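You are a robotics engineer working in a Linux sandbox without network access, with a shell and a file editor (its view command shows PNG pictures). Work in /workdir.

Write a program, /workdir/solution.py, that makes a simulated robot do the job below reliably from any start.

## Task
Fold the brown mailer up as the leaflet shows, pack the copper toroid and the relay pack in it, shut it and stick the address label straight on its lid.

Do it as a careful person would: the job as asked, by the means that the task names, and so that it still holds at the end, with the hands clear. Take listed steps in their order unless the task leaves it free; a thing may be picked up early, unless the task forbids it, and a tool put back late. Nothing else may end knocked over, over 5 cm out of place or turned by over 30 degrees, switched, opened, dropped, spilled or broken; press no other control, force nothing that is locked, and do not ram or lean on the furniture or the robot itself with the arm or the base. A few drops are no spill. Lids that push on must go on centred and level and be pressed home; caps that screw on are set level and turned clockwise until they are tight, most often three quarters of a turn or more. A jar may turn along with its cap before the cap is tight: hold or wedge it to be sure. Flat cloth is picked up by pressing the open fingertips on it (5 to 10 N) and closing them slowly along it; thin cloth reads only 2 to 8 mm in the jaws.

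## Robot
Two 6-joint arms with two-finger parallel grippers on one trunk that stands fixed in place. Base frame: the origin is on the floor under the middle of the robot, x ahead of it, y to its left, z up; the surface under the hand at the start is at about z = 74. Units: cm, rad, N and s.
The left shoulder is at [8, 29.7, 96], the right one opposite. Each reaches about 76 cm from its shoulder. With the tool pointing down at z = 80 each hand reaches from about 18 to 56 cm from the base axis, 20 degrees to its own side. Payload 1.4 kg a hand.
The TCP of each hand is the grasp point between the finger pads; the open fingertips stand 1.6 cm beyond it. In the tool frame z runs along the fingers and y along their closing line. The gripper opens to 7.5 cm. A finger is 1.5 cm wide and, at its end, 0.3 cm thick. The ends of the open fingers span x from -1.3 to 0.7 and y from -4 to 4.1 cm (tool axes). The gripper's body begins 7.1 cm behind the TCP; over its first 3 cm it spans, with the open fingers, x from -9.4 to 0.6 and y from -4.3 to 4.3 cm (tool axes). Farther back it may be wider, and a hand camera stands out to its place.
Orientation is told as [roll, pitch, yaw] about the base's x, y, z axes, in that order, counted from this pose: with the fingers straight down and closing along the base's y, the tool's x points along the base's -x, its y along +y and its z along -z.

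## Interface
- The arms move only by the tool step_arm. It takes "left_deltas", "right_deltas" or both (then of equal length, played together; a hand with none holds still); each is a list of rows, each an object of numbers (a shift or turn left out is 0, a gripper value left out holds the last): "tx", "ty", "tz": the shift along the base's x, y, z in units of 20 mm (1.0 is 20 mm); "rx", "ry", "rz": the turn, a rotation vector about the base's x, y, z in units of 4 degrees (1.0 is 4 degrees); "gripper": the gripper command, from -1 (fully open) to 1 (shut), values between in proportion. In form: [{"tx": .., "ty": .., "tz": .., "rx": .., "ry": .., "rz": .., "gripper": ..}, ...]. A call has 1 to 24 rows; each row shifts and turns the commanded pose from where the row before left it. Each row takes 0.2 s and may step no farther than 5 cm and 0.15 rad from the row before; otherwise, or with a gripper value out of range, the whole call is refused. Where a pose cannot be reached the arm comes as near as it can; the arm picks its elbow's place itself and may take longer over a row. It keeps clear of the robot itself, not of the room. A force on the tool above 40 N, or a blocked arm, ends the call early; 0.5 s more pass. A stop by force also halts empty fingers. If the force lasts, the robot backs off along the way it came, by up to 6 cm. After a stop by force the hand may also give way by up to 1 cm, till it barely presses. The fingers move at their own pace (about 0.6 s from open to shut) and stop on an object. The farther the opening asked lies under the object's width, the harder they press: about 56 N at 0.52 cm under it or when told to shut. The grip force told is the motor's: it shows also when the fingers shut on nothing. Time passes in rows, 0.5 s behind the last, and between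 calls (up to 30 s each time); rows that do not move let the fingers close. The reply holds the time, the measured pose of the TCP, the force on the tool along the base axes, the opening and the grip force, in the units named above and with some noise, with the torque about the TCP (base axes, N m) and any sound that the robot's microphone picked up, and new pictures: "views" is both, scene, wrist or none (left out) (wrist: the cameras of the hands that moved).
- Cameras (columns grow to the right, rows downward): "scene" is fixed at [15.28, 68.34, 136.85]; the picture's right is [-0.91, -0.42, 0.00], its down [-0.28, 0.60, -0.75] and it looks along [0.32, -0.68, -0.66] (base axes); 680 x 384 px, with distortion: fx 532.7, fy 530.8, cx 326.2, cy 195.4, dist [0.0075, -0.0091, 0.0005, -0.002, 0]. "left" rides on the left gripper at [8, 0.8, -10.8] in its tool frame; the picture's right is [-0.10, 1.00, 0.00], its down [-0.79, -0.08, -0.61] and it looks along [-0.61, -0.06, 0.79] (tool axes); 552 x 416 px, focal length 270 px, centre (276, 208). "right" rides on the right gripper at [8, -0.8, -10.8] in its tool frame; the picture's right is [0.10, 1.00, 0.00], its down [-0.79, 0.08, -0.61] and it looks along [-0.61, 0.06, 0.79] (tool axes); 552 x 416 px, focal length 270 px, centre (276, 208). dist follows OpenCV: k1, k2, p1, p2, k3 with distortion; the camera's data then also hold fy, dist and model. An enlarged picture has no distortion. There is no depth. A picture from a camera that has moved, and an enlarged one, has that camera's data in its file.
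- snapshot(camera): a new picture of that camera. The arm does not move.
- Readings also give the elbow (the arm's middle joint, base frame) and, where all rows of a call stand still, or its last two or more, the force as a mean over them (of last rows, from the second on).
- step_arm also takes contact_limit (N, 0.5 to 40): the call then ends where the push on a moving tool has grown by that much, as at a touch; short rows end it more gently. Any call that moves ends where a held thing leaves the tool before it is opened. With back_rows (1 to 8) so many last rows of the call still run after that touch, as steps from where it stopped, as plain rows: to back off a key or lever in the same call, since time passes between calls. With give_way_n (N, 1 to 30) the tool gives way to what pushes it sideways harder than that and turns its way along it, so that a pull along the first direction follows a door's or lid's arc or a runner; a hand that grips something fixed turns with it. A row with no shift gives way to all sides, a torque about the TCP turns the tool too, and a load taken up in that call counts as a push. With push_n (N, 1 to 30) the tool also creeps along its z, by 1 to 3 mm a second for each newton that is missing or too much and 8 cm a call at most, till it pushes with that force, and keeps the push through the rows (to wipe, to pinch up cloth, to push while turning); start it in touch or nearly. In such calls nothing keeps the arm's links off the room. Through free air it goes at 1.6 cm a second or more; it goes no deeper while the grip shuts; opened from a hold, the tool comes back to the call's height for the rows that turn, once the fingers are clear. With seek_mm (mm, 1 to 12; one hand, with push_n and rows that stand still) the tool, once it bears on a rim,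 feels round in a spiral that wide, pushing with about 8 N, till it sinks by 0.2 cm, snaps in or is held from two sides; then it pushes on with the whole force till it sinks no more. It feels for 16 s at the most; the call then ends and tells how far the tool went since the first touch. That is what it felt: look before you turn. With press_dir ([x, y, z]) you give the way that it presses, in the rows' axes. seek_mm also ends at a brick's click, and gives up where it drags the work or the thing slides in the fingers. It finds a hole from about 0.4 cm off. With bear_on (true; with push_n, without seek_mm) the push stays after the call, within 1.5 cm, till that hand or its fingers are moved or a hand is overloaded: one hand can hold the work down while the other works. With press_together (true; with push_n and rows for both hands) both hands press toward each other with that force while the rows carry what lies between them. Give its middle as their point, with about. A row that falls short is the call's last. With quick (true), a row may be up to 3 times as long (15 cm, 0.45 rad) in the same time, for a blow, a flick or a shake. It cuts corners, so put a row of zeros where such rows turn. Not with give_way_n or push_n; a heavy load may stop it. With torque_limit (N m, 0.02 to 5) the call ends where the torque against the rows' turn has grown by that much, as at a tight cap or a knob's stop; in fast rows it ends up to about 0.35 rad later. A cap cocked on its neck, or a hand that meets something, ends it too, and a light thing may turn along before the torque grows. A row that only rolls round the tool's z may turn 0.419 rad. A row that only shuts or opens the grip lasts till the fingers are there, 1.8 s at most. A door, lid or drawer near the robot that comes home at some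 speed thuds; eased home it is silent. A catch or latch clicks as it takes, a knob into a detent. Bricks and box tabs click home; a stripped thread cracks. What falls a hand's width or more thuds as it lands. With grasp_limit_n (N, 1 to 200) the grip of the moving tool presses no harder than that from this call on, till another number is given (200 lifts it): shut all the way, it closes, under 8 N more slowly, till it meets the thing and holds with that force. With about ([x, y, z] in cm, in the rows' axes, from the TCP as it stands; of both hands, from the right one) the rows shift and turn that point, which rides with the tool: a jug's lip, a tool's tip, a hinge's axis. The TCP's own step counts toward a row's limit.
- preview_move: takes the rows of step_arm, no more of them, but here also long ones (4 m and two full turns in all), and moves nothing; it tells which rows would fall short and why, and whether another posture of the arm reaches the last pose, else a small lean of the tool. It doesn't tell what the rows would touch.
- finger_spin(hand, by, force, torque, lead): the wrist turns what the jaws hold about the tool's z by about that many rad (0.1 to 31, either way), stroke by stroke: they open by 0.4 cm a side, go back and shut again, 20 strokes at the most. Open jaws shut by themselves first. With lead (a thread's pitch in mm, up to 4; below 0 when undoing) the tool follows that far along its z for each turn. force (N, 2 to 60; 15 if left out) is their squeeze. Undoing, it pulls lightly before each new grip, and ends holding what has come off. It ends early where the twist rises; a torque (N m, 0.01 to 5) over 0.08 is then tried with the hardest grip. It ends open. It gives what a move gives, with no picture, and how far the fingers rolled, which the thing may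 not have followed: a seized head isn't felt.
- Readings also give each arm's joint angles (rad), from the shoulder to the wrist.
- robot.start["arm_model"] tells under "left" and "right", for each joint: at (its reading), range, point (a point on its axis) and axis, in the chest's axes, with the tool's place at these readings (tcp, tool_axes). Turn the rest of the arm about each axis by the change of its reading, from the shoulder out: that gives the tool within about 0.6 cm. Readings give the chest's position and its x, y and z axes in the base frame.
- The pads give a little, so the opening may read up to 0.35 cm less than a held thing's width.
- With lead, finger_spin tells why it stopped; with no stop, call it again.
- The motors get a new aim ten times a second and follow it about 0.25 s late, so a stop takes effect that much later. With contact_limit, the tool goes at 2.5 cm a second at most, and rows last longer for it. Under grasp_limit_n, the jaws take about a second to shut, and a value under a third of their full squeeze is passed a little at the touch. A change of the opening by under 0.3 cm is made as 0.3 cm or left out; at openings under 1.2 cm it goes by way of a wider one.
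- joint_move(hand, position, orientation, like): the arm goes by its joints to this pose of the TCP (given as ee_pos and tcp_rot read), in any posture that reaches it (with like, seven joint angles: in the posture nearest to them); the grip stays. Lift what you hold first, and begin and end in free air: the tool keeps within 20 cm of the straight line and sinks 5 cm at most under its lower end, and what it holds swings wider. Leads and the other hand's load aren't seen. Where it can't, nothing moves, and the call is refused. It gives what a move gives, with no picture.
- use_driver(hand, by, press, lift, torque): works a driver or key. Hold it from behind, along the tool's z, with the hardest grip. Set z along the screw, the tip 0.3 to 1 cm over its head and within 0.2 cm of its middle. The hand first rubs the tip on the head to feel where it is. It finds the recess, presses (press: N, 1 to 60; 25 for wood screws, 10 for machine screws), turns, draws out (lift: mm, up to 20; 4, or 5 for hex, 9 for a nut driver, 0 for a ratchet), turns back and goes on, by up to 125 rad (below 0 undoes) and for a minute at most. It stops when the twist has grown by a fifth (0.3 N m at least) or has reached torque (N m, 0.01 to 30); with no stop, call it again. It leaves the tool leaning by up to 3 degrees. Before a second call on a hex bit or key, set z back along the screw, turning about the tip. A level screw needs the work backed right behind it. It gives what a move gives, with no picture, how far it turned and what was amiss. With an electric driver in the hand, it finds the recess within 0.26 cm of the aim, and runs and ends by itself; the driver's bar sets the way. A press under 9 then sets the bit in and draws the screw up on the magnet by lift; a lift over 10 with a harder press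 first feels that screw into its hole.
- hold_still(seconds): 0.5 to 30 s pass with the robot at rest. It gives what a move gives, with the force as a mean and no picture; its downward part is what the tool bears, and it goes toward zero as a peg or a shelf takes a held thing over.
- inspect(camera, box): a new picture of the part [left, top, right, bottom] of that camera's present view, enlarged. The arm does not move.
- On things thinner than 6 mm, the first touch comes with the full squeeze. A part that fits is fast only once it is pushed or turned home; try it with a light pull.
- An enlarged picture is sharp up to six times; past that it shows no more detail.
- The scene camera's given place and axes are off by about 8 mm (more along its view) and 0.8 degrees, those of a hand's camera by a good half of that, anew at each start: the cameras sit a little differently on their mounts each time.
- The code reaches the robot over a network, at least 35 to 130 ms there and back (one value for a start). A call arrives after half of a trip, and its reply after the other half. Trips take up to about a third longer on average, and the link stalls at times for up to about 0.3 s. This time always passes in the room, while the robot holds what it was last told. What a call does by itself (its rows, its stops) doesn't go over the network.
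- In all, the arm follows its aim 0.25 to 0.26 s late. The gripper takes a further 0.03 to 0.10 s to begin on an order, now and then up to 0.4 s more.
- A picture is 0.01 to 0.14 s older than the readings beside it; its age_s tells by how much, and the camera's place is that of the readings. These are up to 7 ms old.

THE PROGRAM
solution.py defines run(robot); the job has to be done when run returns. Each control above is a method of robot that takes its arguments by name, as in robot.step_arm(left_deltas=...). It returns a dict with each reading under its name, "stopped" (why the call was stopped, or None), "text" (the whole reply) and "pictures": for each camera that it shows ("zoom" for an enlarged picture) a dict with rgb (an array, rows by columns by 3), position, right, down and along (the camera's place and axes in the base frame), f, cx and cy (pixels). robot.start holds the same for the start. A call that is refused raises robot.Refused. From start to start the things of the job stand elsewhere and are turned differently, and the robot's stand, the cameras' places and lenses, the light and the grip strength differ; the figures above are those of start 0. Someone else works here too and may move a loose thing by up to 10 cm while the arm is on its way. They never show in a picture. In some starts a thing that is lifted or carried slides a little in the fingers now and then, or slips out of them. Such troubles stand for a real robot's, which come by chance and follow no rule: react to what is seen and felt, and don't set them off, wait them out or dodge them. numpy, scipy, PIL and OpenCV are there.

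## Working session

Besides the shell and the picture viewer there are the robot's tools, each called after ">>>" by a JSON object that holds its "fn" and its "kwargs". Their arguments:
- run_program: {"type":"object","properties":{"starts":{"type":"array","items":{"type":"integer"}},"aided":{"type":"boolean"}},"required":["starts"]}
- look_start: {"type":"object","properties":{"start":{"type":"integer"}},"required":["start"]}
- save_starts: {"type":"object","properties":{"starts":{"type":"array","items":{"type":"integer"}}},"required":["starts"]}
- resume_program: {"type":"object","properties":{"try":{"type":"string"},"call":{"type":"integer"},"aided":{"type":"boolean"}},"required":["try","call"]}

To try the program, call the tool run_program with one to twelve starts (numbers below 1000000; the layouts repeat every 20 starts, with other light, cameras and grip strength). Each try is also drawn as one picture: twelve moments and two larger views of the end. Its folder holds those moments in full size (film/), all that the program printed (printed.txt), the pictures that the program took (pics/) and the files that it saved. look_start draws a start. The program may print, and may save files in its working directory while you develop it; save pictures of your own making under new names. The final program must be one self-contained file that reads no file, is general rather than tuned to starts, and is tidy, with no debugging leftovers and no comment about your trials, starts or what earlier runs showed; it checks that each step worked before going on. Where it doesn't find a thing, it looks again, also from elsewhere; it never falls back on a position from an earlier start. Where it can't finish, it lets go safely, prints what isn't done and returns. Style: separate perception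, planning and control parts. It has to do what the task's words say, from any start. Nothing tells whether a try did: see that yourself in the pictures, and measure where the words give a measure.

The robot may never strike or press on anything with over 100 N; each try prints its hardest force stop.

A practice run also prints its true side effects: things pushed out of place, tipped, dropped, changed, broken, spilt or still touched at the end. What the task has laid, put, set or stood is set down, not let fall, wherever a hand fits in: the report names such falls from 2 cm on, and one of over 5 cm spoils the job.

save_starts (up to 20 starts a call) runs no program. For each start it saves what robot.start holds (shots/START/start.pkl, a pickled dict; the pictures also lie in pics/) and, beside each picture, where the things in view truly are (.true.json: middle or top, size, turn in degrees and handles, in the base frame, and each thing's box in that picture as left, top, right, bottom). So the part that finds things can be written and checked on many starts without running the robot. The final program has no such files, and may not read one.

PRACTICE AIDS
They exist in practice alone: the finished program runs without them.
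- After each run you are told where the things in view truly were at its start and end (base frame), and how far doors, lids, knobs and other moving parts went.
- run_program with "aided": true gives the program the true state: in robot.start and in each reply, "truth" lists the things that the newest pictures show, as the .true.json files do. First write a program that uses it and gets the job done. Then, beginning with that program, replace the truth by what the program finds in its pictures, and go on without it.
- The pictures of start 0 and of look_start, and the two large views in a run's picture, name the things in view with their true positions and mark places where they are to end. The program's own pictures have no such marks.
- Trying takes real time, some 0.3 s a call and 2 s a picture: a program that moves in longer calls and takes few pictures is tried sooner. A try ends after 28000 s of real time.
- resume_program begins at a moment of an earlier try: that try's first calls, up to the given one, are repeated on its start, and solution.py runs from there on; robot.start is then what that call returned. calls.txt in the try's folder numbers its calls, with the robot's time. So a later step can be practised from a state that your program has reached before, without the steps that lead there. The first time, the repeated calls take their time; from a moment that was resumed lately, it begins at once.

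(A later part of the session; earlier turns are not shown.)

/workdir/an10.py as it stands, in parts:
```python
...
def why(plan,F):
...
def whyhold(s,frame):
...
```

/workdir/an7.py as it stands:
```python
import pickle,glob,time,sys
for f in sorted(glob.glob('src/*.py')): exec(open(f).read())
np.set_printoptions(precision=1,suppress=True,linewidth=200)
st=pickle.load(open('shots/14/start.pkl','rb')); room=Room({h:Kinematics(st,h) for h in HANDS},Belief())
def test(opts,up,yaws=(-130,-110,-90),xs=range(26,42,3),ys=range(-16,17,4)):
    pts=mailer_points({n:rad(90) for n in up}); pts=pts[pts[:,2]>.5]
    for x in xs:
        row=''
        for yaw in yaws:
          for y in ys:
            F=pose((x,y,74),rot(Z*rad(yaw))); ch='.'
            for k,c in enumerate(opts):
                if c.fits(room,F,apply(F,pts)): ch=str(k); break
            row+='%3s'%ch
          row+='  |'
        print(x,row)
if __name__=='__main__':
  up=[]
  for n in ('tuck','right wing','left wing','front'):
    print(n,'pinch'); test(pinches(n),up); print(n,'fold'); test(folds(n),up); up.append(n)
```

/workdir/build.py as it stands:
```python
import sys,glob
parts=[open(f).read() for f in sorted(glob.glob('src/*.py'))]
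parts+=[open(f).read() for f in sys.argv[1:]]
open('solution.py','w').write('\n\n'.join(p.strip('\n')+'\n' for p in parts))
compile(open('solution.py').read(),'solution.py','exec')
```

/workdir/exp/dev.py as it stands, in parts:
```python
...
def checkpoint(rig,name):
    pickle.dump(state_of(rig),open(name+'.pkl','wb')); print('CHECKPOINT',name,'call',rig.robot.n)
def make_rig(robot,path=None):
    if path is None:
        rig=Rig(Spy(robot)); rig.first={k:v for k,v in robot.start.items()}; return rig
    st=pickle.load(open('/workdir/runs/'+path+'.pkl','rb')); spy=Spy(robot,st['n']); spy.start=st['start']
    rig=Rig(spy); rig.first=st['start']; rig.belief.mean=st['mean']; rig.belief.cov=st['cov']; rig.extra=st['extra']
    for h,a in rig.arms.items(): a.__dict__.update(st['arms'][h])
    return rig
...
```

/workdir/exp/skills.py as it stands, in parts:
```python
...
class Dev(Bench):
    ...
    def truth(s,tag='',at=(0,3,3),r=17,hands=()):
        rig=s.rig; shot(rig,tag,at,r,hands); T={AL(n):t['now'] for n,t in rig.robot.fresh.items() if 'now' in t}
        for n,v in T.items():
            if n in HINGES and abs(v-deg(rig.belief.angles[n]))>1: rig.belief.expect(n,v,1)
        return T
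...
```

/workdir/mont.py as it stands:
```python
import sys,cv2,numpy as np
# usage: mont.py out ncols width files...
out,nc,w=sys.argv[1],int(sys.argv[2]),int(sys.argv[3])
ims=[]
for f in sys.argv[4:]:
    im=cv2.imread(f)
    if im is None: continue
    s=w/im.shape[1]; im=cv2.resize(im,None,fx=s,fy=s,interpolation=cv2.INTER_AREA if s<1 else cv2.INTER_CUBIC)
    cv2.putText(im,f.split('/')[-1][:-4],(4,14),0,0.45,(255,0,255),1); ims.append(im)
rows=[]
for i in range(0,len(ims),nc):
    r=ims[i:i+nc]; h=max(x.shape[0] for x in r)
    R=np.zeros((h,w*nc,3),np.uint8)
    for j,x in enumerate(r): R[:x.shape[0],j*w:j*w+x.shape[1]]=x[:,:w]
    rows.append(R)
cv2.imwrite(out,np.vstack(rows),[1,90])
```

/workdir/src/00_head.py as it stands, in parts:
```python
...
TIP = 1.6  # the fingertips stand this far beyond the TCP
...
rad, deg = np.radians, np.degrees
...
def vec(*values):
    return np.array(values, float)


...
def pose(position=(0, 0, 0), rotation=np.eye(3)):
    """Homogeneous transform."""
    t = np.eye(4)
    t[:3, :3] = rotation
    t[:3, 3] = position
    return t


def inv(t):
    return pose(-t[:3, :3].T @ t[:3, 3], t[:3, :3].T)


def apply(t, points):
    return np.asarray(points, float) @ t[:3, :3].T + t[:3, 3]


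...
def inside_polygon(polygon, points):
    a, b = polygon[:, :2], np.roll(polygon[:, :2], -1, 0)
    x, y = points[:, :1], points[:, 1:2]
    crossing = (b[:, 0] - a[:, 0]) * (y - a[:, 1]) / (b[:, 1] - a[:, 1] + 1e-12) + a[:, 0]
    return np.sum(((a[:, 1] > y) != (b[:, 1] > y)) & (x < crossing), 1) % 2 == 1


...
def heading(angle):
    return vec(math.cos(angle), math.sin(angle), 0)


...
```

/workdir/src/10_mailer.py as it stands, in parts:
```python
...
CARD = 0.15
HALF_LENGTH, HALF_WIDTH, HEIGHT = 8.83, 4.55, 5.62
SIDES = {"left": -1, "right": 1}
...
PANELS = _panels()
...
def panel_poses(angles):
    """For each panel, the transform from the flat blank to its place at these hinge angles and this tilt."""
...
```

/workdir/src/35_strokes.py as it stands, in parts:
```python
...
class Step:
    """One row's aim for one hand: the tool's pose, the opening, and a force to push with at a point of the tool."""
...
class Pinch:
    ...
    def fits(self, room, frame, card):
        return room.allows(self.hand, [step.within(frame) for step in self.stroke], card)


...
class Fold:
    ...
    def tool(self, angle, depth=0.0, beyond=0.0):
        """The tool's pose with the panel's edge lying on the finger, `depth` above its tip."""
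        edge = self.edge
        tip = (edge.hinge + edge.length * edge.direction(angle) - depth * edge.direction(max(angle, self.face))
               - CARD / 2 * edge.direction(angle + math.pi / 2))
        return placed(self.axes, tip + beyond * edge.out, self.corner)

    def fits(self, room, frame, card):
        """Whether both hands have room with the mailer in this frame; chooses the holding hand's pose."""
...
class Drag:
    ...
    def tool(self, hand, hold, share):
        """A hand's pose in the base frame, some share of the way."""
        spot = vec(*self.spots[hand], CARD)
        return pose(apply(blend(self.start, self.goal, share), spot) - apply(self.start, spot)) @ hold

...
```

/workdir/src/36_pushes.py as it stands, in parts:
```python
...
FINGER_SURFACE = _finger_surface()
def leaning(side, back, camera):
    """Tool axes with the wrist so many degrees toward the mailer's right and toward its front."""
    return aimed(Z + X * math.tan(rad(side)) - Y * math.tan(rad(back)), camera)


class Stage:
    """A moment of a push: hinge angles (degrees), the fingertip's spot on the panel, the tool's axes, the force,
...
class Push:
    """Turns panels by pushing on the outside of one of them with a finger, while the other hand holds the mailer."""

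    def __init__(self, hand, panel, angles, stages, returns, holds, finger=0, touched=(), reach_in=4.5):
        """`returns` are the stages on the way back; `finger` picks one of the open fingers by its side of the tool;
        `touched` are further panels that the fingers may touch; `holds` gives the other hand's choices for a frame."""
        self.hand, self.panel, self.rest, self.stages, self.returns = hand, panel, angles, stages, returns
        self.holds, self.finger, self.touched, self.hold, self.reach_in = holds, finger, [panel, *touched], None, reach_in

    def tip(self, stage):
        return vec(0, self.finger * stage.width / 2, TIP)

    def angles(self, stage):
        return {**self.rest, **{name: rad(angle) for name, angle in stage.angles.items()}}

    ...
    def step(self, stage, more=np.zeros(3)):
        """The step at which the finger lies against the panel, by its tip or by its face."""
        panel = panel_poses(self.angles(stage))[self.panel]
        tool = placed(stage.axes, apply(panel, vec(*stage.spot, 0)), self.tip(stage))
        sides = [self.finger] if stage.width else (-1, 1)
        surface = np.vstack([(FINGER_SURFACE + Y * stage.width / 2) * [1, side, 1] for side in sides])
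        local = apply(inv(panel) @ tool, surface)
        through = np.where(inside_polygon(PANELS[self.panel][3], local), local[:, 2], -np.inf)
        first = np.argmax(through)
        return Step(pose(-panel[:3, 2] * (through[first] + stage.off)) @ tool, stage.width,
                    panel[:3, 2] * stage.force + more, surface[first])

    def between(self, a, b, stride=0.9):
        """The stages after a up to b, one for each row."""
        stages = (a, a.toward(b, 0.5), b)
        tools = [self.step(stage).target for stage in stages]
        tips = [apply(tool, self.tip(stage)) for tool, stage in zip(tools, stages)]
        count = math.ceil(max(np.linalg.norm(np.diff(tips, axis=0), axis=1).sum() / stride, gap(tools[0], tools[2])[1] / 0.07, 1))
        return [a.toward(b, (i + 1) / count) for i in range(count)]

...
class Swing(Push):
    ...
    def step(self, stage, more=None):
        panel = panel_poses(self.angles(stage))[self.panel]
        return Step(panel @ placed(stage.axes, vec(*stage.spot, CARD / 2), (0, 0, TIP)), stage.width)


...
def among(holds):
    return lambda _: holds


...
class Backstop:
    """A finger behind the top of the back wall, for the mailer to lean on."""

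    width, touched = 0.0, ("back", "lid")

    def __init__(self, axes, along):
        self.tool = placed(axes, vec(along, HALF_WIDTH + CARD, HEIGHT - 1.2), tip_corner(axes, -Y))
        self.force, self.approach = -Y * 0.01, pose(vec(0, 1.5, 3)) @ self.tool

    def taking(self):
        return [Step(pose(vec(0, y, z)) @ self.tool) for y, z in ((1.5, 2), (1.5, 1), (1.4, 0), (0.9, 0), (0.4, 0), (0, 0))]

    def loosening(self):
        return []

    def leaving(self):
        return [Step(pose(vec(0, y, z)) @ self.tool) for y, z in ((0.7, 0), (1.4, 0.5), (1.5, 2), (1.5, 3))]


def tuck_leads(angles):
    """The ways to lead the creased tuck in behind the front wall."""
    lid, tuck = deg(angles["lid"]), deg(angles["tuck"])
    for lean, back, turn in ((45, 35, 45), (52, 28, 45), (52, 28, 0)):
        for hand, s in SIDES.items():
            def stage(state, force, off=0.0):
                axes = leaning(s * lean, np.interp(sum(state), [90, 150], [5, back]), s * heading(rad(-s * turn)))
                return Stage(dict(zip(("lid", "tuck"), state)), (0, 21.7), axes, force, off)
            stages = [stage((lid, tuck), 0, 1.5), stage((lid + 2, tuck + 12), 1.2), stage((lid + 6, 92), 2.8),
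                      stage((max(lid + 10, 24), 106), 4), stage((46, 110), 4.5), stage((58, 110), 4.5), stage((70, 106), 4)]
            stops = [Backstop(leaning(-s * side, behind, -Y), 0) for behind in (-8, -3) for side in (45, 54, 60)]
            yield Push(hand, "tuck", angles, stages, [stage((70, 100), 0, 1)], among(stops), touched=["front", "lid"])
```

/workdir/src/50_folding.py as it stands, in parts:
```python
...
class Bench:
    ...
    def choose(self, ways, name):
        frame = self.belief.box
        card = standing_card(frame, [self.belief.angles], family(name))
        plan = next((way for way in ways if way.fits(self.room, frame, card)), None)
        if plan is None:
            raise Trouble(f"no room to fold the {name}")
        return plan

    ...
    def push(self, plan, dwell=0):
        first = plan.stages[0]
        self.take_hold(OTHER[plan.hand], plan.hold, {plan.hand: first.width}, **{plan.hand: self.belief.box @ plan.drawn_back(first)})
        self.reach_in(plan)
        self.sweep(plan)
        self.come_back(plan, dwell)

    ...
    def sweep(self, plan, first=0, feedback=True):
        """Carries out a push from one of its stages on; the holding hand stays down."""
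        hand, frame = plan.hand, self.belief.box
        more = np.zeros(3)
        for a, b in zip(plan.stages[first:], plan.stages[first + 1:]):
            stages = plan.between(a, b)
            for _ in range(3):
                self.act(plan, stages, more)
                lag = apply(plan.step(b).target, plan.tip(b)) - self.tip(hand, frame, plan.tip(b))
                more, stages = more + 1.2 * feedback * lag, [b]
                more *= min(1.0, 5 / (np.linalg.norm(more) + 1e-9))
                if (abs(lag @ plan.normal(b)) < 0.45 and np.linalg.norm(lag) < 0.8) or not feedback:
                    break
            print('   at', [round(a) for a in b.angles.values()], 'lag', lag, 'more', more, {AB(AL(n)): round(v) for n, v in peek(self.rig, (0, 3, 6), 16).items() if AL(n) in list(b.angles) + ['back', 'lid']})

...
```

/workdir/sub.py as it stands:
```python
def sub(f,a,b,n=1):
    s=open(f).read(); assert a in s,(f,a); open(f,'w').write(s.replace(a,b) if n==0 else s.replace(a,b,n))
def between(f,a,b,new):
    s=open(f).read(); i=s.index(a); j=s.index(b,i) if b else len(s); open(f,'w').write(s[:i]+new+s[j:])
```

```bash
cd /workdir && ls runs/098_start14/pics | tail -22; tail -16 runs/098_start14/log.txt; python3 mont.py v/a.jpg 3 560 $(ls runs/098_start14/pics/*zoom*.png | tail -9)
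```

```text
451_zoom.json
451_zoom.png
456_right.json
456_right.png
458_left.json
458_left.png
461_zoom.json
461_zoom.png
464_zoom.json
464_zoom.png
468_zoom.json
468_zoom.png
471_zoom.json
471_zoom.png
473_zoom.json
473_zoom.png
475_zoom.json
475_zoom.png
476_zoom.json
476_zoom.png
480_zoom.json
480_zoom.png
400 700.0 r2 [42.75, -0.2, 96.37] w0.00 f[-9.9, 4.6, -3.2] | [45.66, -5.16, 82.78] w0.00 f[7.7, 1.2, -4.0]
401 701.0 r2 [42.75, -0.21, 96.37] w0.00 f[-10.7, 3.5, -2.9] | [45.92, -5.19, 83.13] w0.00 f[-1.3, 1.8, -4.1]
403 703.2 r7 [42.76, -0.23, 96.38] w0.00 f[-10.7, 5.0, -2.3] | [44.38, -4.94, 80.25] w0.00 f[7.3, -0.5, -4.4]
405 705.4 l7 [42.78, -3.7, 93.19] w0.00 f[2.4, 1.1, 3.9] | [44.37, -4.94, 80.24] w0.00 f[7.5, -0.6, -4.2]
406 706.8 l4 [41.32, -3.45, 91.16] w0.00 f[9.7, -4.0, 1.7] | [44.36, -4.93, 80.25] w0.00 f[6.6, -0.1, -4.1]
408 708.1 l3 [40.99, -3.55, 90.54] w0.00 f[9.0, -3.2, 2.7] | [44.35, -4.93, 80.25] w0.00 f[7.7, 0.0, -2.5]
409 709.1 l2 [39.76, -3.23, 90.2] w0.00 f[5.8, -1.9, 4.7] | [44.35, -4.92, 80.26] w0.00 f[6.9, -0.7, -3.6]
411 710.8 l5 [39.58, -3.21, 89.7] w0.00 f[5.9, -0.6, 5.6] | [44.34, -4.91, 80.27] w0.00 f[6.3, -0.4, -3.2]
412 711.8 l2 [36.25, -2.69, 87.09] w0.00 f[0.0, 0.8, 6.2] | [44.33, -4.91, 80.27] w0.00 f[5.9, -0.7, -3.2]
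413 712.8 l2 [36.58, -2.31, 86.55] w0.00 f[-9.0, 2.7, 5.0] | [44.37, -4.93, 80.23] w0.00 f[6.5, -0.2, -3.2]
415 714.4 l5 [38.19, -3.08, 87.04] w0.00 f[4.1, -3.4, -0.3] | [44.69, -4.92, 80.16] w0.00 f[6.0, -0.1, -3.7]
416 715.4 l2 [35.33, -2.29, 84.89] w0.00 f[2.1, -1.9, 0.6] | [44.69, -4.91, 80.17] w0.00 f[5.5, 0.7, -4.3]
418 716.9 l4 [35.2, -2.57, 83.56] w0.00 f[1.2, 0.6, 4.6] | [44.7, -4.91, 80.18] w0.00 f[6.0, 0.2, -3.7]
420 718.4 l4 [34.47, -2.81, 81.96] w0.00 f[0.8, 1.1, 3.6] | [44.7, -4.91, 80.18] w0.00 f[6.0, 0.2, -3.6]
423 719.5 l2 [33.4, -2.61, 82.28] w0.00 f[5.6, -2.1, -3.4] | [44.7, -4.91, 80.19] w0.00 f[5.5, 0.5, -4.1]
424 721.1 l5 [31.64, 0.61, 85.33] w0.00 f[3.5, -4.0, -1.9] | [44.69, -4.9, 80.2] w0.00 f[5.5, -0.6, -2.9]
```

View /workdir/v/a.jpg

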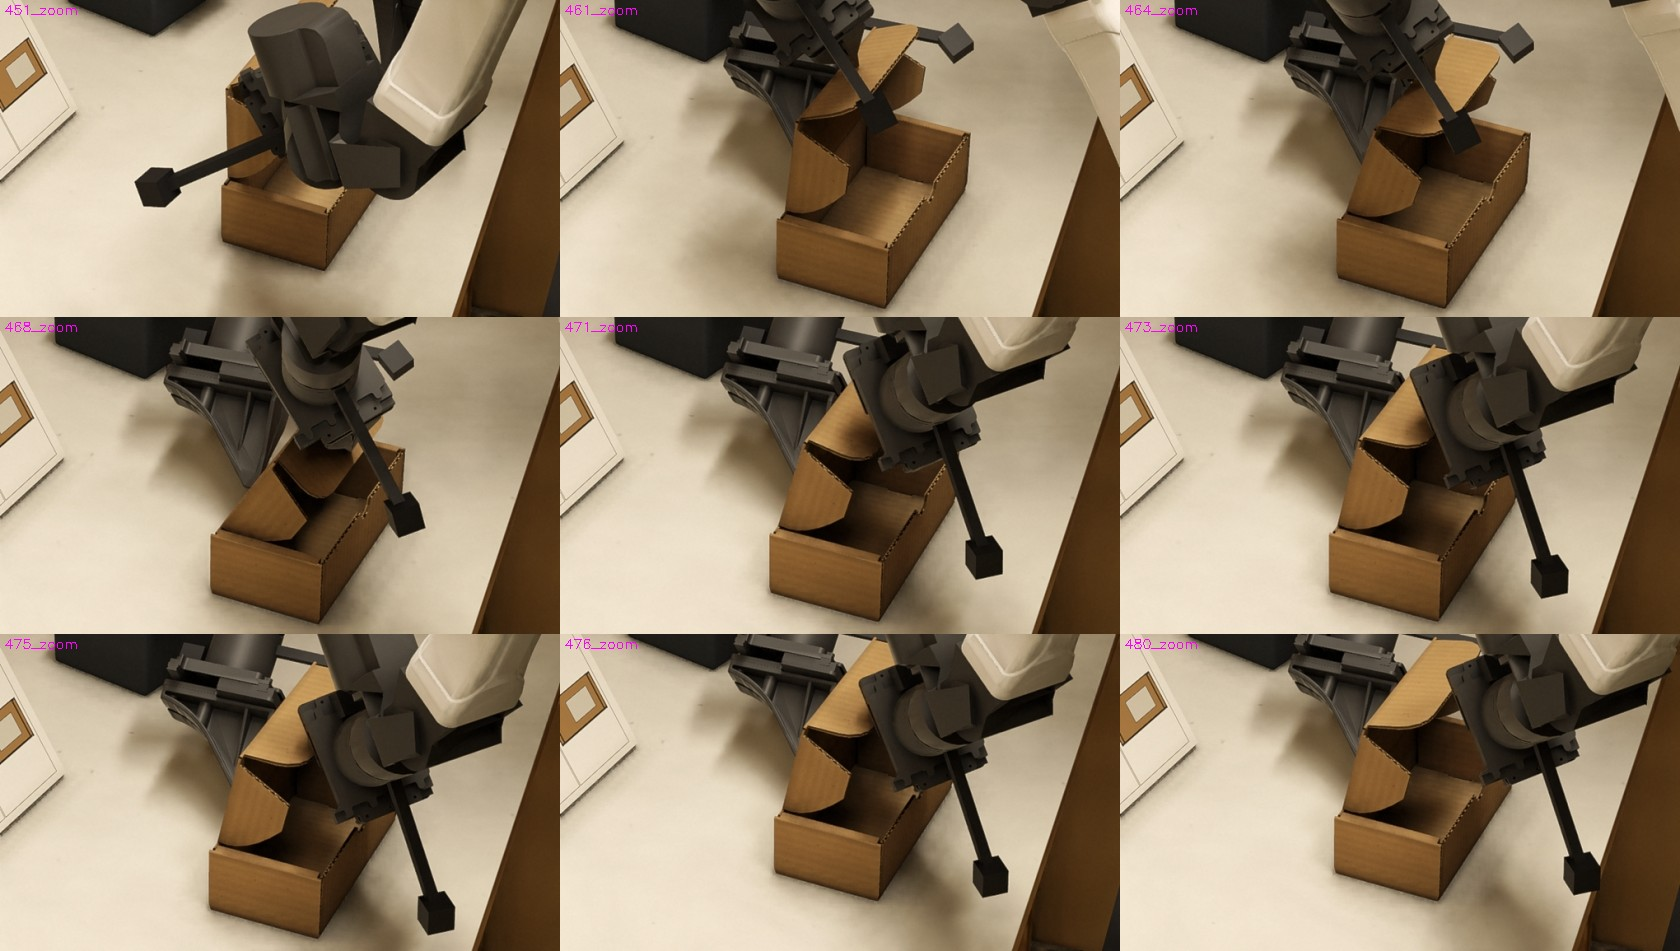

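```bash
cd /workdir && python3 - <<'E'
from sub import *
sub('src/36_pushes.py','''        return Step(pose(-panel[:3, 2] * (through[first] + stage.off)) @ tool, stage.width,
                    panel[:3, 2] * stage.force + more, surface[first])
''','''        return Step(pose(-panel[:3, 2] * (through[first] + stage.off)) @ tool, stage.width,
                    panel[:3, :3] @ self.force(stage) + more, surface[first])

    def force(self, stage):
        """The finger's force, in the axes of the flat blank."""
        return stage.force * Z
''')
sub('src/36_pushes.py','''other hand holds the mailer."""

    def __init__(self, hand, panel''','''other hand holds the mailer."""

    GAIN, CORRECTIONS = 1.2, 2  # N for each cm that the finger trails, and how often that is made up at a stage

    def __init__(self, hand, panel''')
between('src/36_pushes.py','def tuck_leads',None,'''class Lead(Push):
    """A push on the tuck that also draws the lid along."""

    GAIN, CORRECTIONS = 0.5, 0

    def force(self, stage):
        tuck, length = rad(stage.angles["tuck"]), PANELS["tuck"][1][1] - PANELS["lid"][1][1]
        rest = deg(self.rest["lid"])
        moment = np.clip(np.interp(rest, [0, 30], [1.1, 0.4]) * (stage.angles["lid"] - rest), 0, 14)
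        lever = stage.spot[1] - PANELS["tuck"][1][1] + length * math.cos(tuck)
        drag = (moment - stage.force * lever) / (length * math.sin(tuck))
        return vec(0, np.clip(drag, -0.6 * stage.force, 0.6 * stage.force), stage.force)


def tuck_leads(angles):
    """The ways to lead the creased tuck in behind the front wall."""
    lid, tuck = deg(angles["lid"]), deg(angles["tuck"])
    for lean, back, turn in ((45, 35, 45), (52, 28, 45), (52, 28, 0)):
        for hand, s in SIDES.items():
            def stage(state, force, off=0.0):
                axes = leaning(s * lean, np.interp(sum(state), [90, 150], [5, back]), s * heading(rad(-s * turn)))
                return Stage(dict(zip(("lid", "tuck"), state)), (0, 21.5), axes, force, off)
            stages = [stage((lid, tuck), 0, 1.5), stage((lid + 4, tuck + 12), 1.3), stage((lid + 10, 90), 3.2)]
            stages += [stage(((lid + 10) * (1 - k) + 50 * k, angle), force) for k, angle, force in ((0.3, 104, 4.5), (0.65, 110, 5.2), (1, 110, 5.5))]
            stages += [stage((60, 110), 5.5), stage((72, 106), 4.5)]
            stops = [Backstop(leaning(-s * side, behind, -Y), 0) for behind in (-8, -3) for side in (45, 54, 60)]
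            yield Lead(hand, "tuck", angles, stages, [stage((72, 100), 0, 1)], among(stops), touched=["front", "lid"])
''')
sub('src/36_pushes.py','vec(along, HALF_WIDTH + CARD, HEIGHT - 1.2)','vec(along, HALF_WIDTH - 0.2, HEIGHT - 1.2)')
sub('src/36_pushes.py','((1.5, 2), (1.5, 1), (1.4, 0), (0.9, 0), (0.4, 0), (0, 0))','((1.8, 2), (1.8, 1), (1.7, 0), (1.1, 0), (0.5, 0), (0, 0))')
sub('src/36_pushes.py','pose(vec(0, 1.5, 3)) @ self.tool','pose(vec(0, 1.8, 3)) @ self.tool')
sub('src/50_folding.py','for _ in range(3):\n                self.act','for _ in range(1 + plan.CORRECTIONS):\n                self.act')
sub('src/50_folding.py','more + 1.2 * feedback * lag','more + plan.GAIN * feedback * lag')
E
cat > exp/e60.py <<'E'
def run(robot):
    rig=make_rig(robot,'098_start14/tuck'); b=Dev(rig); A=lambda:rig.belief.angles
    b.push(b.choose(tuck_leads(A()),'tuck')); b.truth('led'); checkpoint(rig,'led')
E
python3 build.py exp/dev.py exp/skills.py exp/e60.py
```

```text
(no output)
```

>>> {"fn": "resume_program", "kwargs": {"try": "098_start14", "call": 397, "aided": true}}

```text
start 14: the program crashed; ended at 691 s after 0 calls; force stops 0; side effects: none; picture: runs/099_start14/film.png
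truly, at the start (base frame, cm): brown mailer middle [38.2, 2.4, 74.1], turned -85.0 degrees; copper toroid middle [48.5, 26.3, 74.8], turned 20.0 degrees; brown mailer inside top [38.6, 2.4, 74.3], turned -85.0 degrees; relay pack middle [32.5, 27.2, 74.8], turned -124.0 degrees; address label middle [57.9, -29.0, 81.6], turned -109.0 degrees; brown mailer left wall top middle [36.9, 17.1, 74.1], turned to -0.0 degrees (shut 90.0, open 0.0); brown mailer left inner wall middle [36.7, 20.1, 74.1], turned to -0.0 degrees (shut 90.0, open 0.0); brown mailer left outer wall middle [37.2, 14.0, 74.1], turned to -0.0 degrees (shut 90.0, open 0.0); brown mailer right front ear middle [32.0, -8.7, 74.1], turned to -0.0 degrees (shut 90.0, open 0.0); brown mailer left front ear middle [30.2, 12.1, 74.1], turned to -0.0 degrees (shut 90.0, open 0.0); brown mailer front wall middle [31.0, 1.7, 74.1], turned to 0.0 degrees (shut 90.0, open 0.0); brown mailer left back ear middle [44.5, 13.4, 74.1], turned to 0.0 degrees (shut 90.0, open 0.0); brown mailer right outer wall middle [39.3, -9.2, 74.1], turned to -0.0 degrees (shut 90.0, open 0.0); brown mailer right wall top middle [39.5, -12.4, 74.1], turned to -0.0 degrees (shut 90.0, open 0.0); brown mailer right inner wall middle [39.8, -15.4, 74.1], turned to -0.0 degrees (shut 90.0, open 0.0); brown mailer left lid wing middle [51.8, 13.3, 74.1], turned to 0.0 degrees (shut 90.0, open 0.0)
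truly, at the end (base frame, cm): brown mailer middle [39.0, -3.1, 74.1], turned -98.0 degrees; copper toroid middle [48.5, 26.3, 74.8], turned 20.0 degrees; brown mailer inside top [39.4, -3.2, 74.3], turned -98.0 degrees; relay pack middle [32.5, 27.2, 74.8], turned -124.0 degrees; address label middle [57.9, -29.0, 81.6], turned -109.0 degrees; brown mailer right wall top middle [37.8, -11.6, 79.8], turned to 80.8 degrees (shut 90.0, open 0.0); brown mailer right inner wall middle [37.9, -11.2, 77.1], turned to 98.4 degrees (shut 90.0, open 0.0); brown mailer right outer wall middle [37.8, -11.9, 77.0], turned to 89.6 degrees (shut 90.0, open 0.0); brown mailer left lid wing middle [42.7, 4.2, 84.2], turned to 88.7 degrees (shut 90.0, open 0.0); brown mailer right lid wing middle [40.6, -11.2, 84.2], turned to 88.0 degrees (shut 90.0, open 0.0); brown mailer front wall middle [34.4, -2.5, 76.9], turned to 89.4 degrees (shut 90.0, open 0.0); brown mailer tuck flap middle [41.7, -3.5, 89.8], turned to 60.4 degrees (shut 90.0, open 0.0); brown mailer left wall top middle [40.1, 5.3, 79.8], turned to 82.1 degrees (shut 90.0, open 0.0); brown mailer lid middle [43.7, -3.8, 84.1], turned to -1.0 degrees (shut 90.0, open 0.0); brown mailer back wall middle [43.5, -3.8, 77.0], turned to 89.3 degrees (shut 90.0, open 0.0); brown mailer left inner wall middle [40.1, 4.9, 77.1], turned to 97.1 degrees (shut 90.0, open 0.0)
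truly, parts that move: brown mailer left wall top turns from 90 (shut) to 0 (open) degrees: -0 at the start, -0 to 82.1 on the way, 82.1 at the end; brown mailer left inner wall turns from 90 (shut) to 0 (open) degrees: -0 at the start, -0 to 97.1 on the way, 97.1 at the end; brown mailer left outer wall turns from 90 (shut) to 0 (open) degrees: -0 at the start, -0 to 89.5 on the way, 89.5 at the end; brown mailer right front ear turns from 90 (shut) to 0 (open) degrees: -0 at the start, -0 to -0 on the way, -0 at the end; brown mailer left front ear turns from 90 (shut) to 0 (open) degrees: -0 at the start, -0 to -0 on the way, -0 at the end; brown mailer front wall turns from 90 (shut) to 0 (open) degrees: 0 at the start, 0 to 89.6 on the way, 89.4 at the end; brown mailer left back ear turns from 90 (shut) to 0 (open) degrees: 0 at the start, 0 to 0 on the way, 0 at the end; brown mailer right outer wall turns from 90 (shut) to 0 (open) degrees: -0 at the start, -0 to 89.6 on the way, 89.6 at the end
Traceback (most recent call last):
  File "solution.py", line 1926, in run
    b.push(b.choose(tuck_leads(A()),'tuck')); b.truth('led'); checkpoint(rig,'led')
           ~~~~~~~~^^^^^^^^^^^^^^^^^^^^^^^^
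  File "solution.py", line 1513, in choose
    raise Trouble(f"no room to fold the {name}")
<run_path>.Trouble: no room to fold the tuck
```

```bash
cd /workdir && cat > an23.py <<'E'
from an10 import *
def load(cp):
    st=pickle.load(open('runs/'+cp+'.pkl','rb')); room.belief.mean=st['mean']; return room.belief.box, room.belief.angles
E
cat > an21.py <<'E'
from an23 import *
F,B=load('098_start14/tuck')
for p in list(tuck_leads(B))[:4]:
    why(p,F)
    if p.hold: print('      ',apply(p.hold.tool,[0,0,TIP]),-p.hold.tool[:3,2])
    else: whyhold(p,F)
E
python3 an21.py
```

```text
left margin 23.0 lee 4.5 cmd 4.4 [6.7, 6.0, 5.3, 5.0, 4.6, 4.3, 4.1, 4.0, 3.9, 3.8, 3.6, 3.4, 3.2, 3.1, 3.1] ('lid', 63) fits False
     hold q [17. 49. 92. 22. 47. 30.] lee [7.4 7.6] (0.5, 'right wing', 61) arm 3.9
     hold q [15. 49. 98. 10. 39. 32.] lee [6.1 7.4] (0.5, 'right wing', 62) arm 5.1
     hold q [ 14.  50. 102.   0.  34.  35.] lee [5.2 6.4] (0.2, 'right wing', 62) arm 5.9
     hold q [18. 46. 98. 15. 49. 33.] lee [7.8 8.8] (-0.1, 'right wing', 61) arm 3.6
     hold q [ 15.  47. 103.   4.  41.  35.] lee [6.4 7.7] (0.1, 'right wing', 62) arm 4.9
     hold q [ 14.  49. 106.  -6.  36.  38.] lee [5.4 6.7] (-0.2, 'right wing', 62) arm 5.8
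right margin 21.0 lee 0.4 cmd 0.3 [6.7, 6.0, 5.3, 5.0, 4.6, 4.3, 4.1, 4.0, 3.9, 3.8, 3.6, 3.4, 3.2, 3.1, 3.1] ('lid', 60) fits False
     hold q [26. 65. 60. 46. 46. 19.] lee [ 2.6 -0.1] (0.5, 'left wing', 62) arm 4.7
     hold q [24. 64. 67. 35. 37. 20.] lee [4.  1.9] (0.4, 'left wing', 61) arm 6.0
     hold q [23. 65. 71. 28. 31. 22.] lee [4.7 3. ] (0.3, 'left wing', 61) arm 6.7
     hold q [26. 61. 69. 36. 47. 23.] lee [4.4 2.2] (-0.0, 'left wing', 62) arm 4.4
     hold q [24. 61. 74. 27. 38. 24.] lee [5.4 3.6] (-0.1, 'left wing', 61) arm 5.8
     hold q [23. 62. 77. 20. 32. 26.] lee [4.9 4.4] (-0.1, 'left wing', 61) arm 6.7
left margin 29.0 lee 5.2 cmd 5.2 [5.8, 5.1, 4.4, 4.0, 3.6, 3.2, 2.9, 2.7, 2.6, 2.4, 2.3, 2.2, 2.1, 2.1, 2.1] ('lid', 63) fits False
     hold q [17. 49. 92. 22. 47. 30.] lee [7.4 7.6] (0.5, 'right wing', 61) arm 3.9
     hold q [15. 49. 98. 10. 39. 32.] lee [6.1 7.4] (0.5, 'right wing', 62) arm 5.1
     hold q [ 14.  50. 102.   0.  34.  35.] lee [5.2 6.4] (0.2, 'right wing', 62) arm 6.0
     hold q [18. 46. 98. 15. 49. 33.] lee [7.8 8.8] (-0.1, 'right wing', 61) arm 3.6
     hold q [ 15.  47. 103.   4.  41.  35.] lee [6.4 7.7] (0.1, 'right wing', 62) arm 4.9
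     hold q [ 14.  49. 106.  -6.  36.  38.] lee [5.4 6.7] (-0.2, 'right wing', 62) arm 5.9
right margin 20.0 lee 0.8 cmd 0.7 [5.8, 5.1, 4.4, 4.0, 3.6, 3.2, 2.9, 2.7, 2.6, 2.4, 2.3, 2.2, 2.1, 2.1, 2.1] ('lid', 60) fits False
     hold q [26. 65. 60. 46. 46. 19.] lee [ 2.6 -0.1] (0.5, 'left wing', 62) arm 4.8
     hold q [24. 64. 67. 35. 37. 20.] lee [4.  1.9] (0.4, 'left wing', 61) arm 6.1
     hold q [23. 65. 71. 28. 31. 22.] lee [4.7 3. ] (0.3, 'left wing', 61) arm 6.9
     hold q [26. 61. 69. 36. 47. 23.] lee [4.4 2.2] (-0.0, 'left wing', 62) arm 4.5
     hold q [24. 61. 74. 27. 38. 24.] lee [5.4 3.6] (-0.1, 'left wing', 61) arm 5.9
     hold q [23. 62. 77. 20. 32. 26.] lee [4.9 4.4] (-0.1, 'left wing', 61) arm 6.8
```

```bash
cd /workdir && python3 - <<'E'
from sub import *
sub('src/36_pushes.py','width, touched = 0.0, ("back", "lid")','width, touched = 0.0, ("back", "lid", "left wing", "right wing")')
sub('src/36_pushes.py','for behind in (-8, -3)','for behind in (-9, -5)')
E
python3 an21.py | head -4; python3 build.py exp/dev.py exp/skills.py exp/e60.py
```

```text
left margin 23.0 lee 4.5 cmd 4.4 [6.7, 6.0, 5.3, 5.0, 4.6, 4.3, 4.1, 4.0, 3.9, 3.8, 3.6, 3.4, 3.2, 3.1, 3.1] ('lid', 63) fits True
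       [-0.2  4.9  4.6] [0.8 0.1 0.6]
right margin 21.0 lee 0.4 cmd 0.3 [6.7, 6.0, 5.3, 5.0, 4.6, 4.3, 4.1, 4.0, 3.9, 3.8, 3.6, 3.4, 3.2, 3.1, 3.1] ('lid', 60) fits False
     hold q [26. 66. 58. 47. 45. 19.] lee [ 2.2 -0.7] (0.8, 'tuck', 60) arm 4.8
```

>>> {"fn": "resume_program", "kwargs": {"try": "098_start14", "call": 397, "aided": true}}

```text
start 14: the program ran to its end; ended at 720 s after 28 calls; force stops 0; side effects: order flap is still touched; picture: runs/100_start14/film.png
truly, at the start (base frame, cm): brown mailer middle [38.2, 2.4, 74.1], turned -85.0 degrees; copper toroid middle [48.5, 26.3, 74.8], turned 20.0 degrees; brown mailer inside top [38.6, 2.4, 74.3], turned -85.0 degrees; relay pack middle [32.5, 27.2, 74.8], turned -124.0 degrees; address label middle [57.9, -29.0, 81.6], turned -109.0 degrees; brown mailer left wall top middle [36.9, 17.1, 74.1], turned to -0.0 degrees (shut 90.0, open 0.0); brown mailer left inner wall middle [36.7, 20.1, 74.1], turned to -0.0 degrees (shut 90.0, open 0.0); brown mailer left outer wall middle [37.2, 14.0, 74.1], turned to -0.0 degrees (shut 90.0, open 0.0); brown mailer right front ear middle [32.0, -8.7, 74.1], turned to -0.0 degrees (shut 90.0, open 0.0); brown mailer left front ear middle [30.2, 12.1, 74.1], turned to -0.0 degrees (shut 90.0, open 0.0); brown mailer front wall middle [31.0, 1.7, 74.1], turned to 0.0 degrees (shut 90.0, open 0.0); brown mailer left back ear middle [44.5, 13.4, 74.1], turned to 0.0 degrees (shut 90.0, open 0.0); brown mailer right outer wall middle [39.3, -9.2, 74.1], turned to -0.0 degrees (shut 90.0, open 0.0); brown mailer right wall top middle [39.5, -12.4, 74.1], turned to -0.0 degrees (shut 90.0, open 0.0); brown mailer right inner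 wall middle [39.8, -15.4, 74.1], turned to -0.0 degrees (shut 90.0, open 0.0); brown mailer left lid wing middle [51.8, 13.3, 74.1], turned to 0.0 degrees (shut 90.0, open 0.0)
truly, at the end (base frame, cm): brown mailer middle [24.4, 1.0, 74.1], turned -81.0 degrees; copper toroid middle [48.5, 26.3, 74.8], turned 20.0 degrees; relay pack middle [32.5, 27.2, 74.8], turned -124.0 degrees; address label middle [57.9, -29.0, 81.6], turned -109.0 degrees; brown mailer lid middle [28.0, 1.6, 84.1], turned to 9.2 degrees (shut 90.0, open 0.0); brown mailer back wall middle [28.9, 1.7, 77.0], turned to 91.3 degrees (shut 90.0, open 0.0); brown mailer tuck flap middle [24.9, 1.1, 89.2], turned to 60.7 degrees (shut 90.0, open 0.0); brown mailer right lid wing middle [27.2, -6.4, 83.7], turned to 87.9 degrees (shut 90.0, open 0.0); brown mailer left lid wing middle [24.9, 9.0, 83.7], turned to 88.6 degrees (shut 90.0, open 0.0); brown mailer right wall top middle [25.7, -7.4, 79.8], turned to 80.7 degrees (shut 90.0, open 0.0); brown mailer right back ear middle [28.2, -7.0, 76.7], turned to 89.4 degrees (shut 90.0, open 0.0); brown mailer right inner wall middle [25.6, -7.0, 77.1], turned to 98.4 degrees (shut 90.0, open 0.0); brown mailer left wall top middle [23.2, 9.5, 79.8], turned to 82.1 degrees (shut 90.0, open 0.0); brown mailer right outer wall middle [25.7, -7.7, 77.0], turned to 89.6 degrees (shut 90.0, open 0.0); brown mailer left inner wall middle [23.2, 9.1, 77.1], turned to 97.1 degrees (shut 90.0, open 0.0); brown mailer front wall middle [19.9, 0.4, 76.9], turned to 89.4 degrees (shut 90.0, open 0.0)
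truly, parts that move: brown mailer left wall top turns from 90 (shut) to 0 (open) degrees: -0 at the start, -0 to 82.1 on the way, 82.1 at the end; brown mailer left inner wall turns from 90 (shut) to 0 (open) degrees: -0 at the start, -0 to 97.1 on the way, 97.1 at the end; brown mailer left outer wall turns from 90 (shut) to 0 (open) degrees: -0 at the start, -0 to 89.5 on the way, 89.5 at the end; brown mailer right front ear turns from 90 (shut) to 0 (open) degrees: -0 at the start, -0 to 89.4 on the way, 89.4 at the end; brown mailer left front ear turns from 90 (shut) to 0 (open) degrees: -0 at the start, -0 to -0 on the way, -0 at the end; brown mailer front wall turns from 90 (shut) to 0 (open) degrees: 0 at the start, 0 to 89.4 on the way, 89.4 at the end; brown mailer left back ear turns from 90 (shut) to 0 (open) degrees: 0 at the start, 0 to 89.4 on the way, 89.4 at the end; brown mailer right outer wall turns from 90 (shut) to 0 (open) degrees: -0 at the start, -0 to 89.6 on the way, 89.6 at the end
1 look n 19 box 38.82 -3.15 -98.3 true [39.0, -3.1, 74.1] -98.0 0 back=89/88 lbe=89/89 lt=82/81 lg=88/89 lid=-1/0 rbe=89/89 ri=98/98 ro=89/89 rt=80/80 rg=88/88 tuck=60/59 t 701.0
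2 look n 87 box 38.94 -3.18 -97.8 true [39.0, -3.1, 74.1] -98.0 0 back=89/88 front=89/88 lbe=89/89 lg=88/89 lid=-1/0 rbe=89/89 ri=98/98 ro=89/89 rt=80/80 rg=88/89 tuck=60/62 t 705.1
   at [4, 72] lag [-0.04 -0.37  0.32] more [-0.02 -0.19  0.16] {'tuck': 62, 'back': 91, 'lid': 6}
   at [10, 90] lag [-0.12 -0.97 -0.3 ] more [-0.08 -0.67  0.01] {'tuck': 62, 'back': 91, 'lid': 13}
   at [22, 104] lag [0.85 0.13 1.69] more [ 0.34 -0.61  0.86] {'lid': 3, 'tuck': 60, 'back': 91}
   at [36, 110] lag [ 0.8  -1.71  0.06] more [ 0.74 -1.46  0.89] {'lid': 8, 'tuck': 60, 'back': 91}
   at [50, 110] lag [ 0.32 -1.85 -0.76] more [ 0.9  -2.39  0.51] {'lid': 4, 'tuck': 60, 'back': 91}
   at [60, 110] lag [-0.37 -2.75 -2.33] more [ 0.72 -3.76 -0.66] {'lid': 5, 'tuck': 63, 'back': 91}
   at [72, 106] lag [-1.82 -2.26 -3.83] more [-0.17 -4.42 -2.32] {'lid': 14, 'tuck': 63, 'back': 91}
3 pushed [29.4, -3.0, 74.1] -86.0 0 bw=91 lbe=89 llw=88 lwt=82 lid=14 rbe=89 riw=98 rlw=87 row=89 rwt=80 tf=63
4 led [24.4, 1.0, 74.1] -81.0 0 bw=91 lbe=89 llw=88 lwt=82 lid=9 rbe=89 riw=98 rlw=87 row=89 rwt=80 tf=60
CHECKPOINT led call 425
```

```bash
cd /workdir && tail -16 runs/100_start14/log.txt; python3 mont.py v/a.jpg 3 560 $(ls runs/100_start14/pics/*zoom*.png | head -4) runs/100_start14/s02_look_left.png runs/100_start14/s01_look_right.png
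```

```text
399 699.0 l5r5 [42.89, -0.18, 96.38] w0.00 f[-5.8, 2.5, -1.2] | [45.68, -4.85, 82.76] w0.00 f[2.6, -0.3, 1.9]
400 700.0 r2 [42.89, -0.19, 96.37] w0.00 f[-5.8, 2.3, -1.2] | [45.54, -5.12, 82.83] w0.00 f[7.9, 1.7, -5.4]
401 701.0 r2 [42.89, -0.2, 96.37] w0.00 f[-5.1, 3.0, -0.2] | [46.01, -5.27, 83.16] w0.00 f[-1.0, 1.5, -4.4]
403 703.2 r7 [42.89, -0.22, 96.37] w0.00 f[-5.1, 1.2, -0.2] | [44.03, -4.94, 80.24] w0.00 f[6.4, -1.1, -3.9]
404 704.2 l2 [43.21, -0.13, 96.33] w0.00 f[9.9, -4.3, 2.2] | [44.04, -4.94, 80.22] w0.00 f[6.3, -1.1, -4.1]
405 705.1 l2 [43.06, -0.09, 96.09] w0.00 f[10.4, -4.7, 1.8] | [44.03, -4.94, 80.23] w0.00 f[5.1, -0.5, -4.2]
407 707.4 l7 [42.93, -3.39, 93.01] w0.00 f[-0.1, 0.2, 3.6] | [44.02, -4.92, 80.24] w0.00 f[4.8, -0.6, -4.5]
408 708.8 l4 [41.41, -3.27, 90.97] w0.00 f[9.1, -4.0, 1.2] | [44.02, -4.91, 80.25] w0.00 f[4.8, 0.3, -4.5]
410 710.1 l3 [40.73, -3.28, 90.4] w0.00 f[9.5, -2.8, 4.5] | [44.01, -4.9, 80.26] w0.00 f[5.7, -0.7, -3.0]
412 711.6 l4 [38.17, -2.11, 86.78] w0.00 f[5.5, -3.1, -1.1] | [44.0, -4.89, 80.26] w0.00 f[5.6, -0.4, -2.8]
414 713.1 l4 [38.37, -2.24, 86.75] w0.00 f[6.0, -2.3, 1.6] | [44.0, -4.89, 80.27] w0.00 f[6.8, -1.5, -4.1]
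416 714.6 l4 [37.2, -2.56, 85.63] w0.00 f[2.8, 1.3, 5.6] | [44.0, -4.87, 80.27] w0.00 f[4.8, -0.4, -3.3]
418 715.9 l3 [37.39, -3.24, 85.77] w0.00 f[1.5, 3.5, 9.9] | [44.0, -4.86, 80.28] w0.00 f[5.5, 0.4, -3.3]
420 717.3 l4 [36.11, -4.47, 85.49] w0.00 f[-0.6, 3.5, 15.1] | [44.0, -4.86, 80.29] w0.00 f[5.2, 0.3, -2.8]
423 718.5 l2 [34.53, -4.41, 85.04] w0.00 f[4.6, -5.2, 0.7] | [43.99, -4.85, 80.3] w0.00 f[5.6, -0.4, -2.8]
424 720.1 l5 [31.76, 0.59, 85.07] w0.00 f[2.6, -3.9, -2.9] | [43.99, -4.84, 80.31] w0.00 f[5.3, -0.7, -2.8]
```

View /workdir/v/a.jpg

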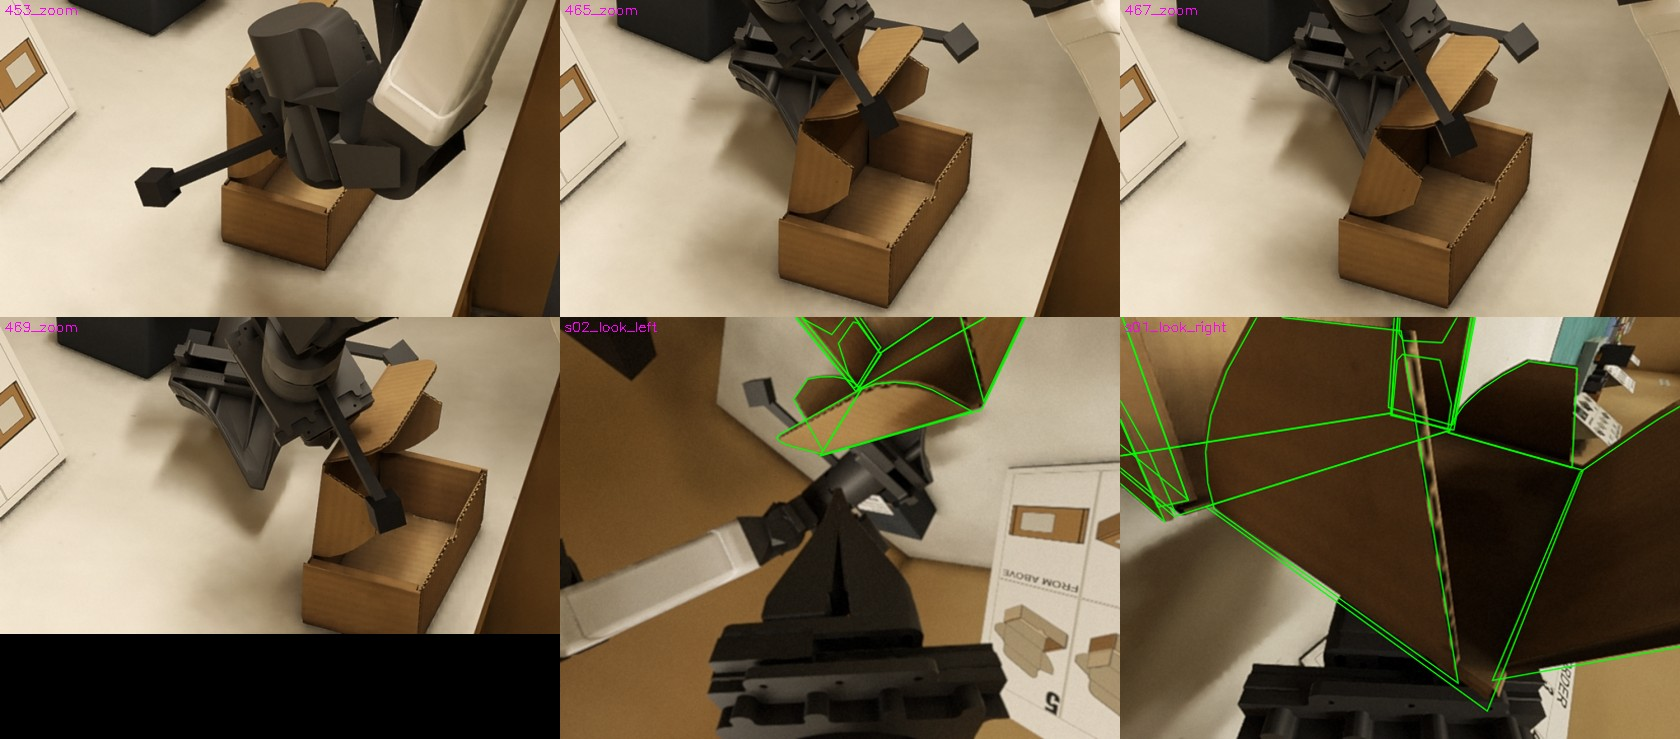

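```bash
cd /workdir && cat > an21.py <<'E'
from an23 import *
F,B=load('098_start14/tuck')
p=next(p for p in tuck_leads(B) if p.fits(room,F,None))
np.set_printoptions(precision=2)
for k,lag,(back,lid,tuck) in ((0,[0,0,0],(89,-1,60)),(1,[-0.04,-0.37,0.32],(91,6,62)),(2,[-0.12,-0.97,-0.3],(91,13,62))):
    st_=p.step(p.stages[k]); T=pose(-np.array(lag))@st_.target
    panel=panel_poses({**B,'back':rad(back),'lid':rad(lid),'tuck':rad(tuck)})['tuck']
    surface=np.vstack([FINGER_SURFACE*[1,s,1] for s in (-1,1)]); L=apply(inv(panel)@T,surface)
    th=np.where(inside_polygon(PANELS['tuck'][3],L),L[:,2],-9); i=th.argmax()
    print(k,'contact tool',surface[i],'panel',L[i]-[0,18.88,0],'force',st_.force, 'tip',apply(T,[0,0,TIP]))
E
python3 an21.py; grep -n "tuck" runs/100_start14/printed.txt | head -3; cat runs/100_start14/pics/465_zoom.json | head -c 600; ls runs/100_start14/pics | head -20
```

```text
0 contact tool [0.6  0.28 1.6 ] panel [-0.4   2.68 -1.48] force [0. 0. 0.] tip [ 0.    3.82 17.57]
1 contact tool [0.6  0.28 1.6 ] panel [-0.36  1.48  0.03] force [ 0.   -0.06 -1.33] tip [ 0.04  2.34 15.34]
2 contact tool [0.6  0.28 1.6 ] panel [-0.27  0.91  0.18] force [ 0.    0.16 -3.21] tip [ 0.12  1.74 14.7 ]
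1:1 look n 19 box 38.82 -3.15 -98.3 true [39.0, -3.1, 74.1] -98.0 0 back=89/88 lbe=89/89 lt=82/81 lg=88/89 lid=-1/0 rbe=89/89 ri=98/98 ro=89/89 rt=80/80 rg=88/88 tuck=60/59 t 701.0
2:2 look n 87 box 38.94 -3.18 -97.8 true [39.0, -3.1, 74.1] -98.0 0 back=89/88 front=89/88 lbe=89/89 lg=88/89 lid=-1/0 rbe=89/89 ri=98/98 ro=89/89 rt=80/80 rg=88/89 tuck=60/62 t 705.1
3:   at [4, 72] lag [-0.04 -0.37  0.32] more [-0.02 -0.19  0.16] {'tuck': 62, 'back': 91, 'lid': 6}
{"position": [6.0, 135.36, 178.82], "right": [-0.9613, -0.2754, 0.0], "down": [-0.1499, 0.5232, -0.8389], "along": [0.231, -0.8065, -0.5442], "f": 2596.2, "cx": 289.7, "cy": 99.4, "age_s": 0.084}453_zoom.json
453_zoom.png
458_right.json
458_right.png
462_left.json
462_left.png
465_zoom.json
465_zoom.png
467_zoom.json
467_zoom.png
469_zoom.json
469_zoom.png
471_zoom.json
471_zoom.png
473_zoom.json
473_zoom.png
475_zoom.json
475_zoom.png
477_zoom.json
477_zoom.png
```

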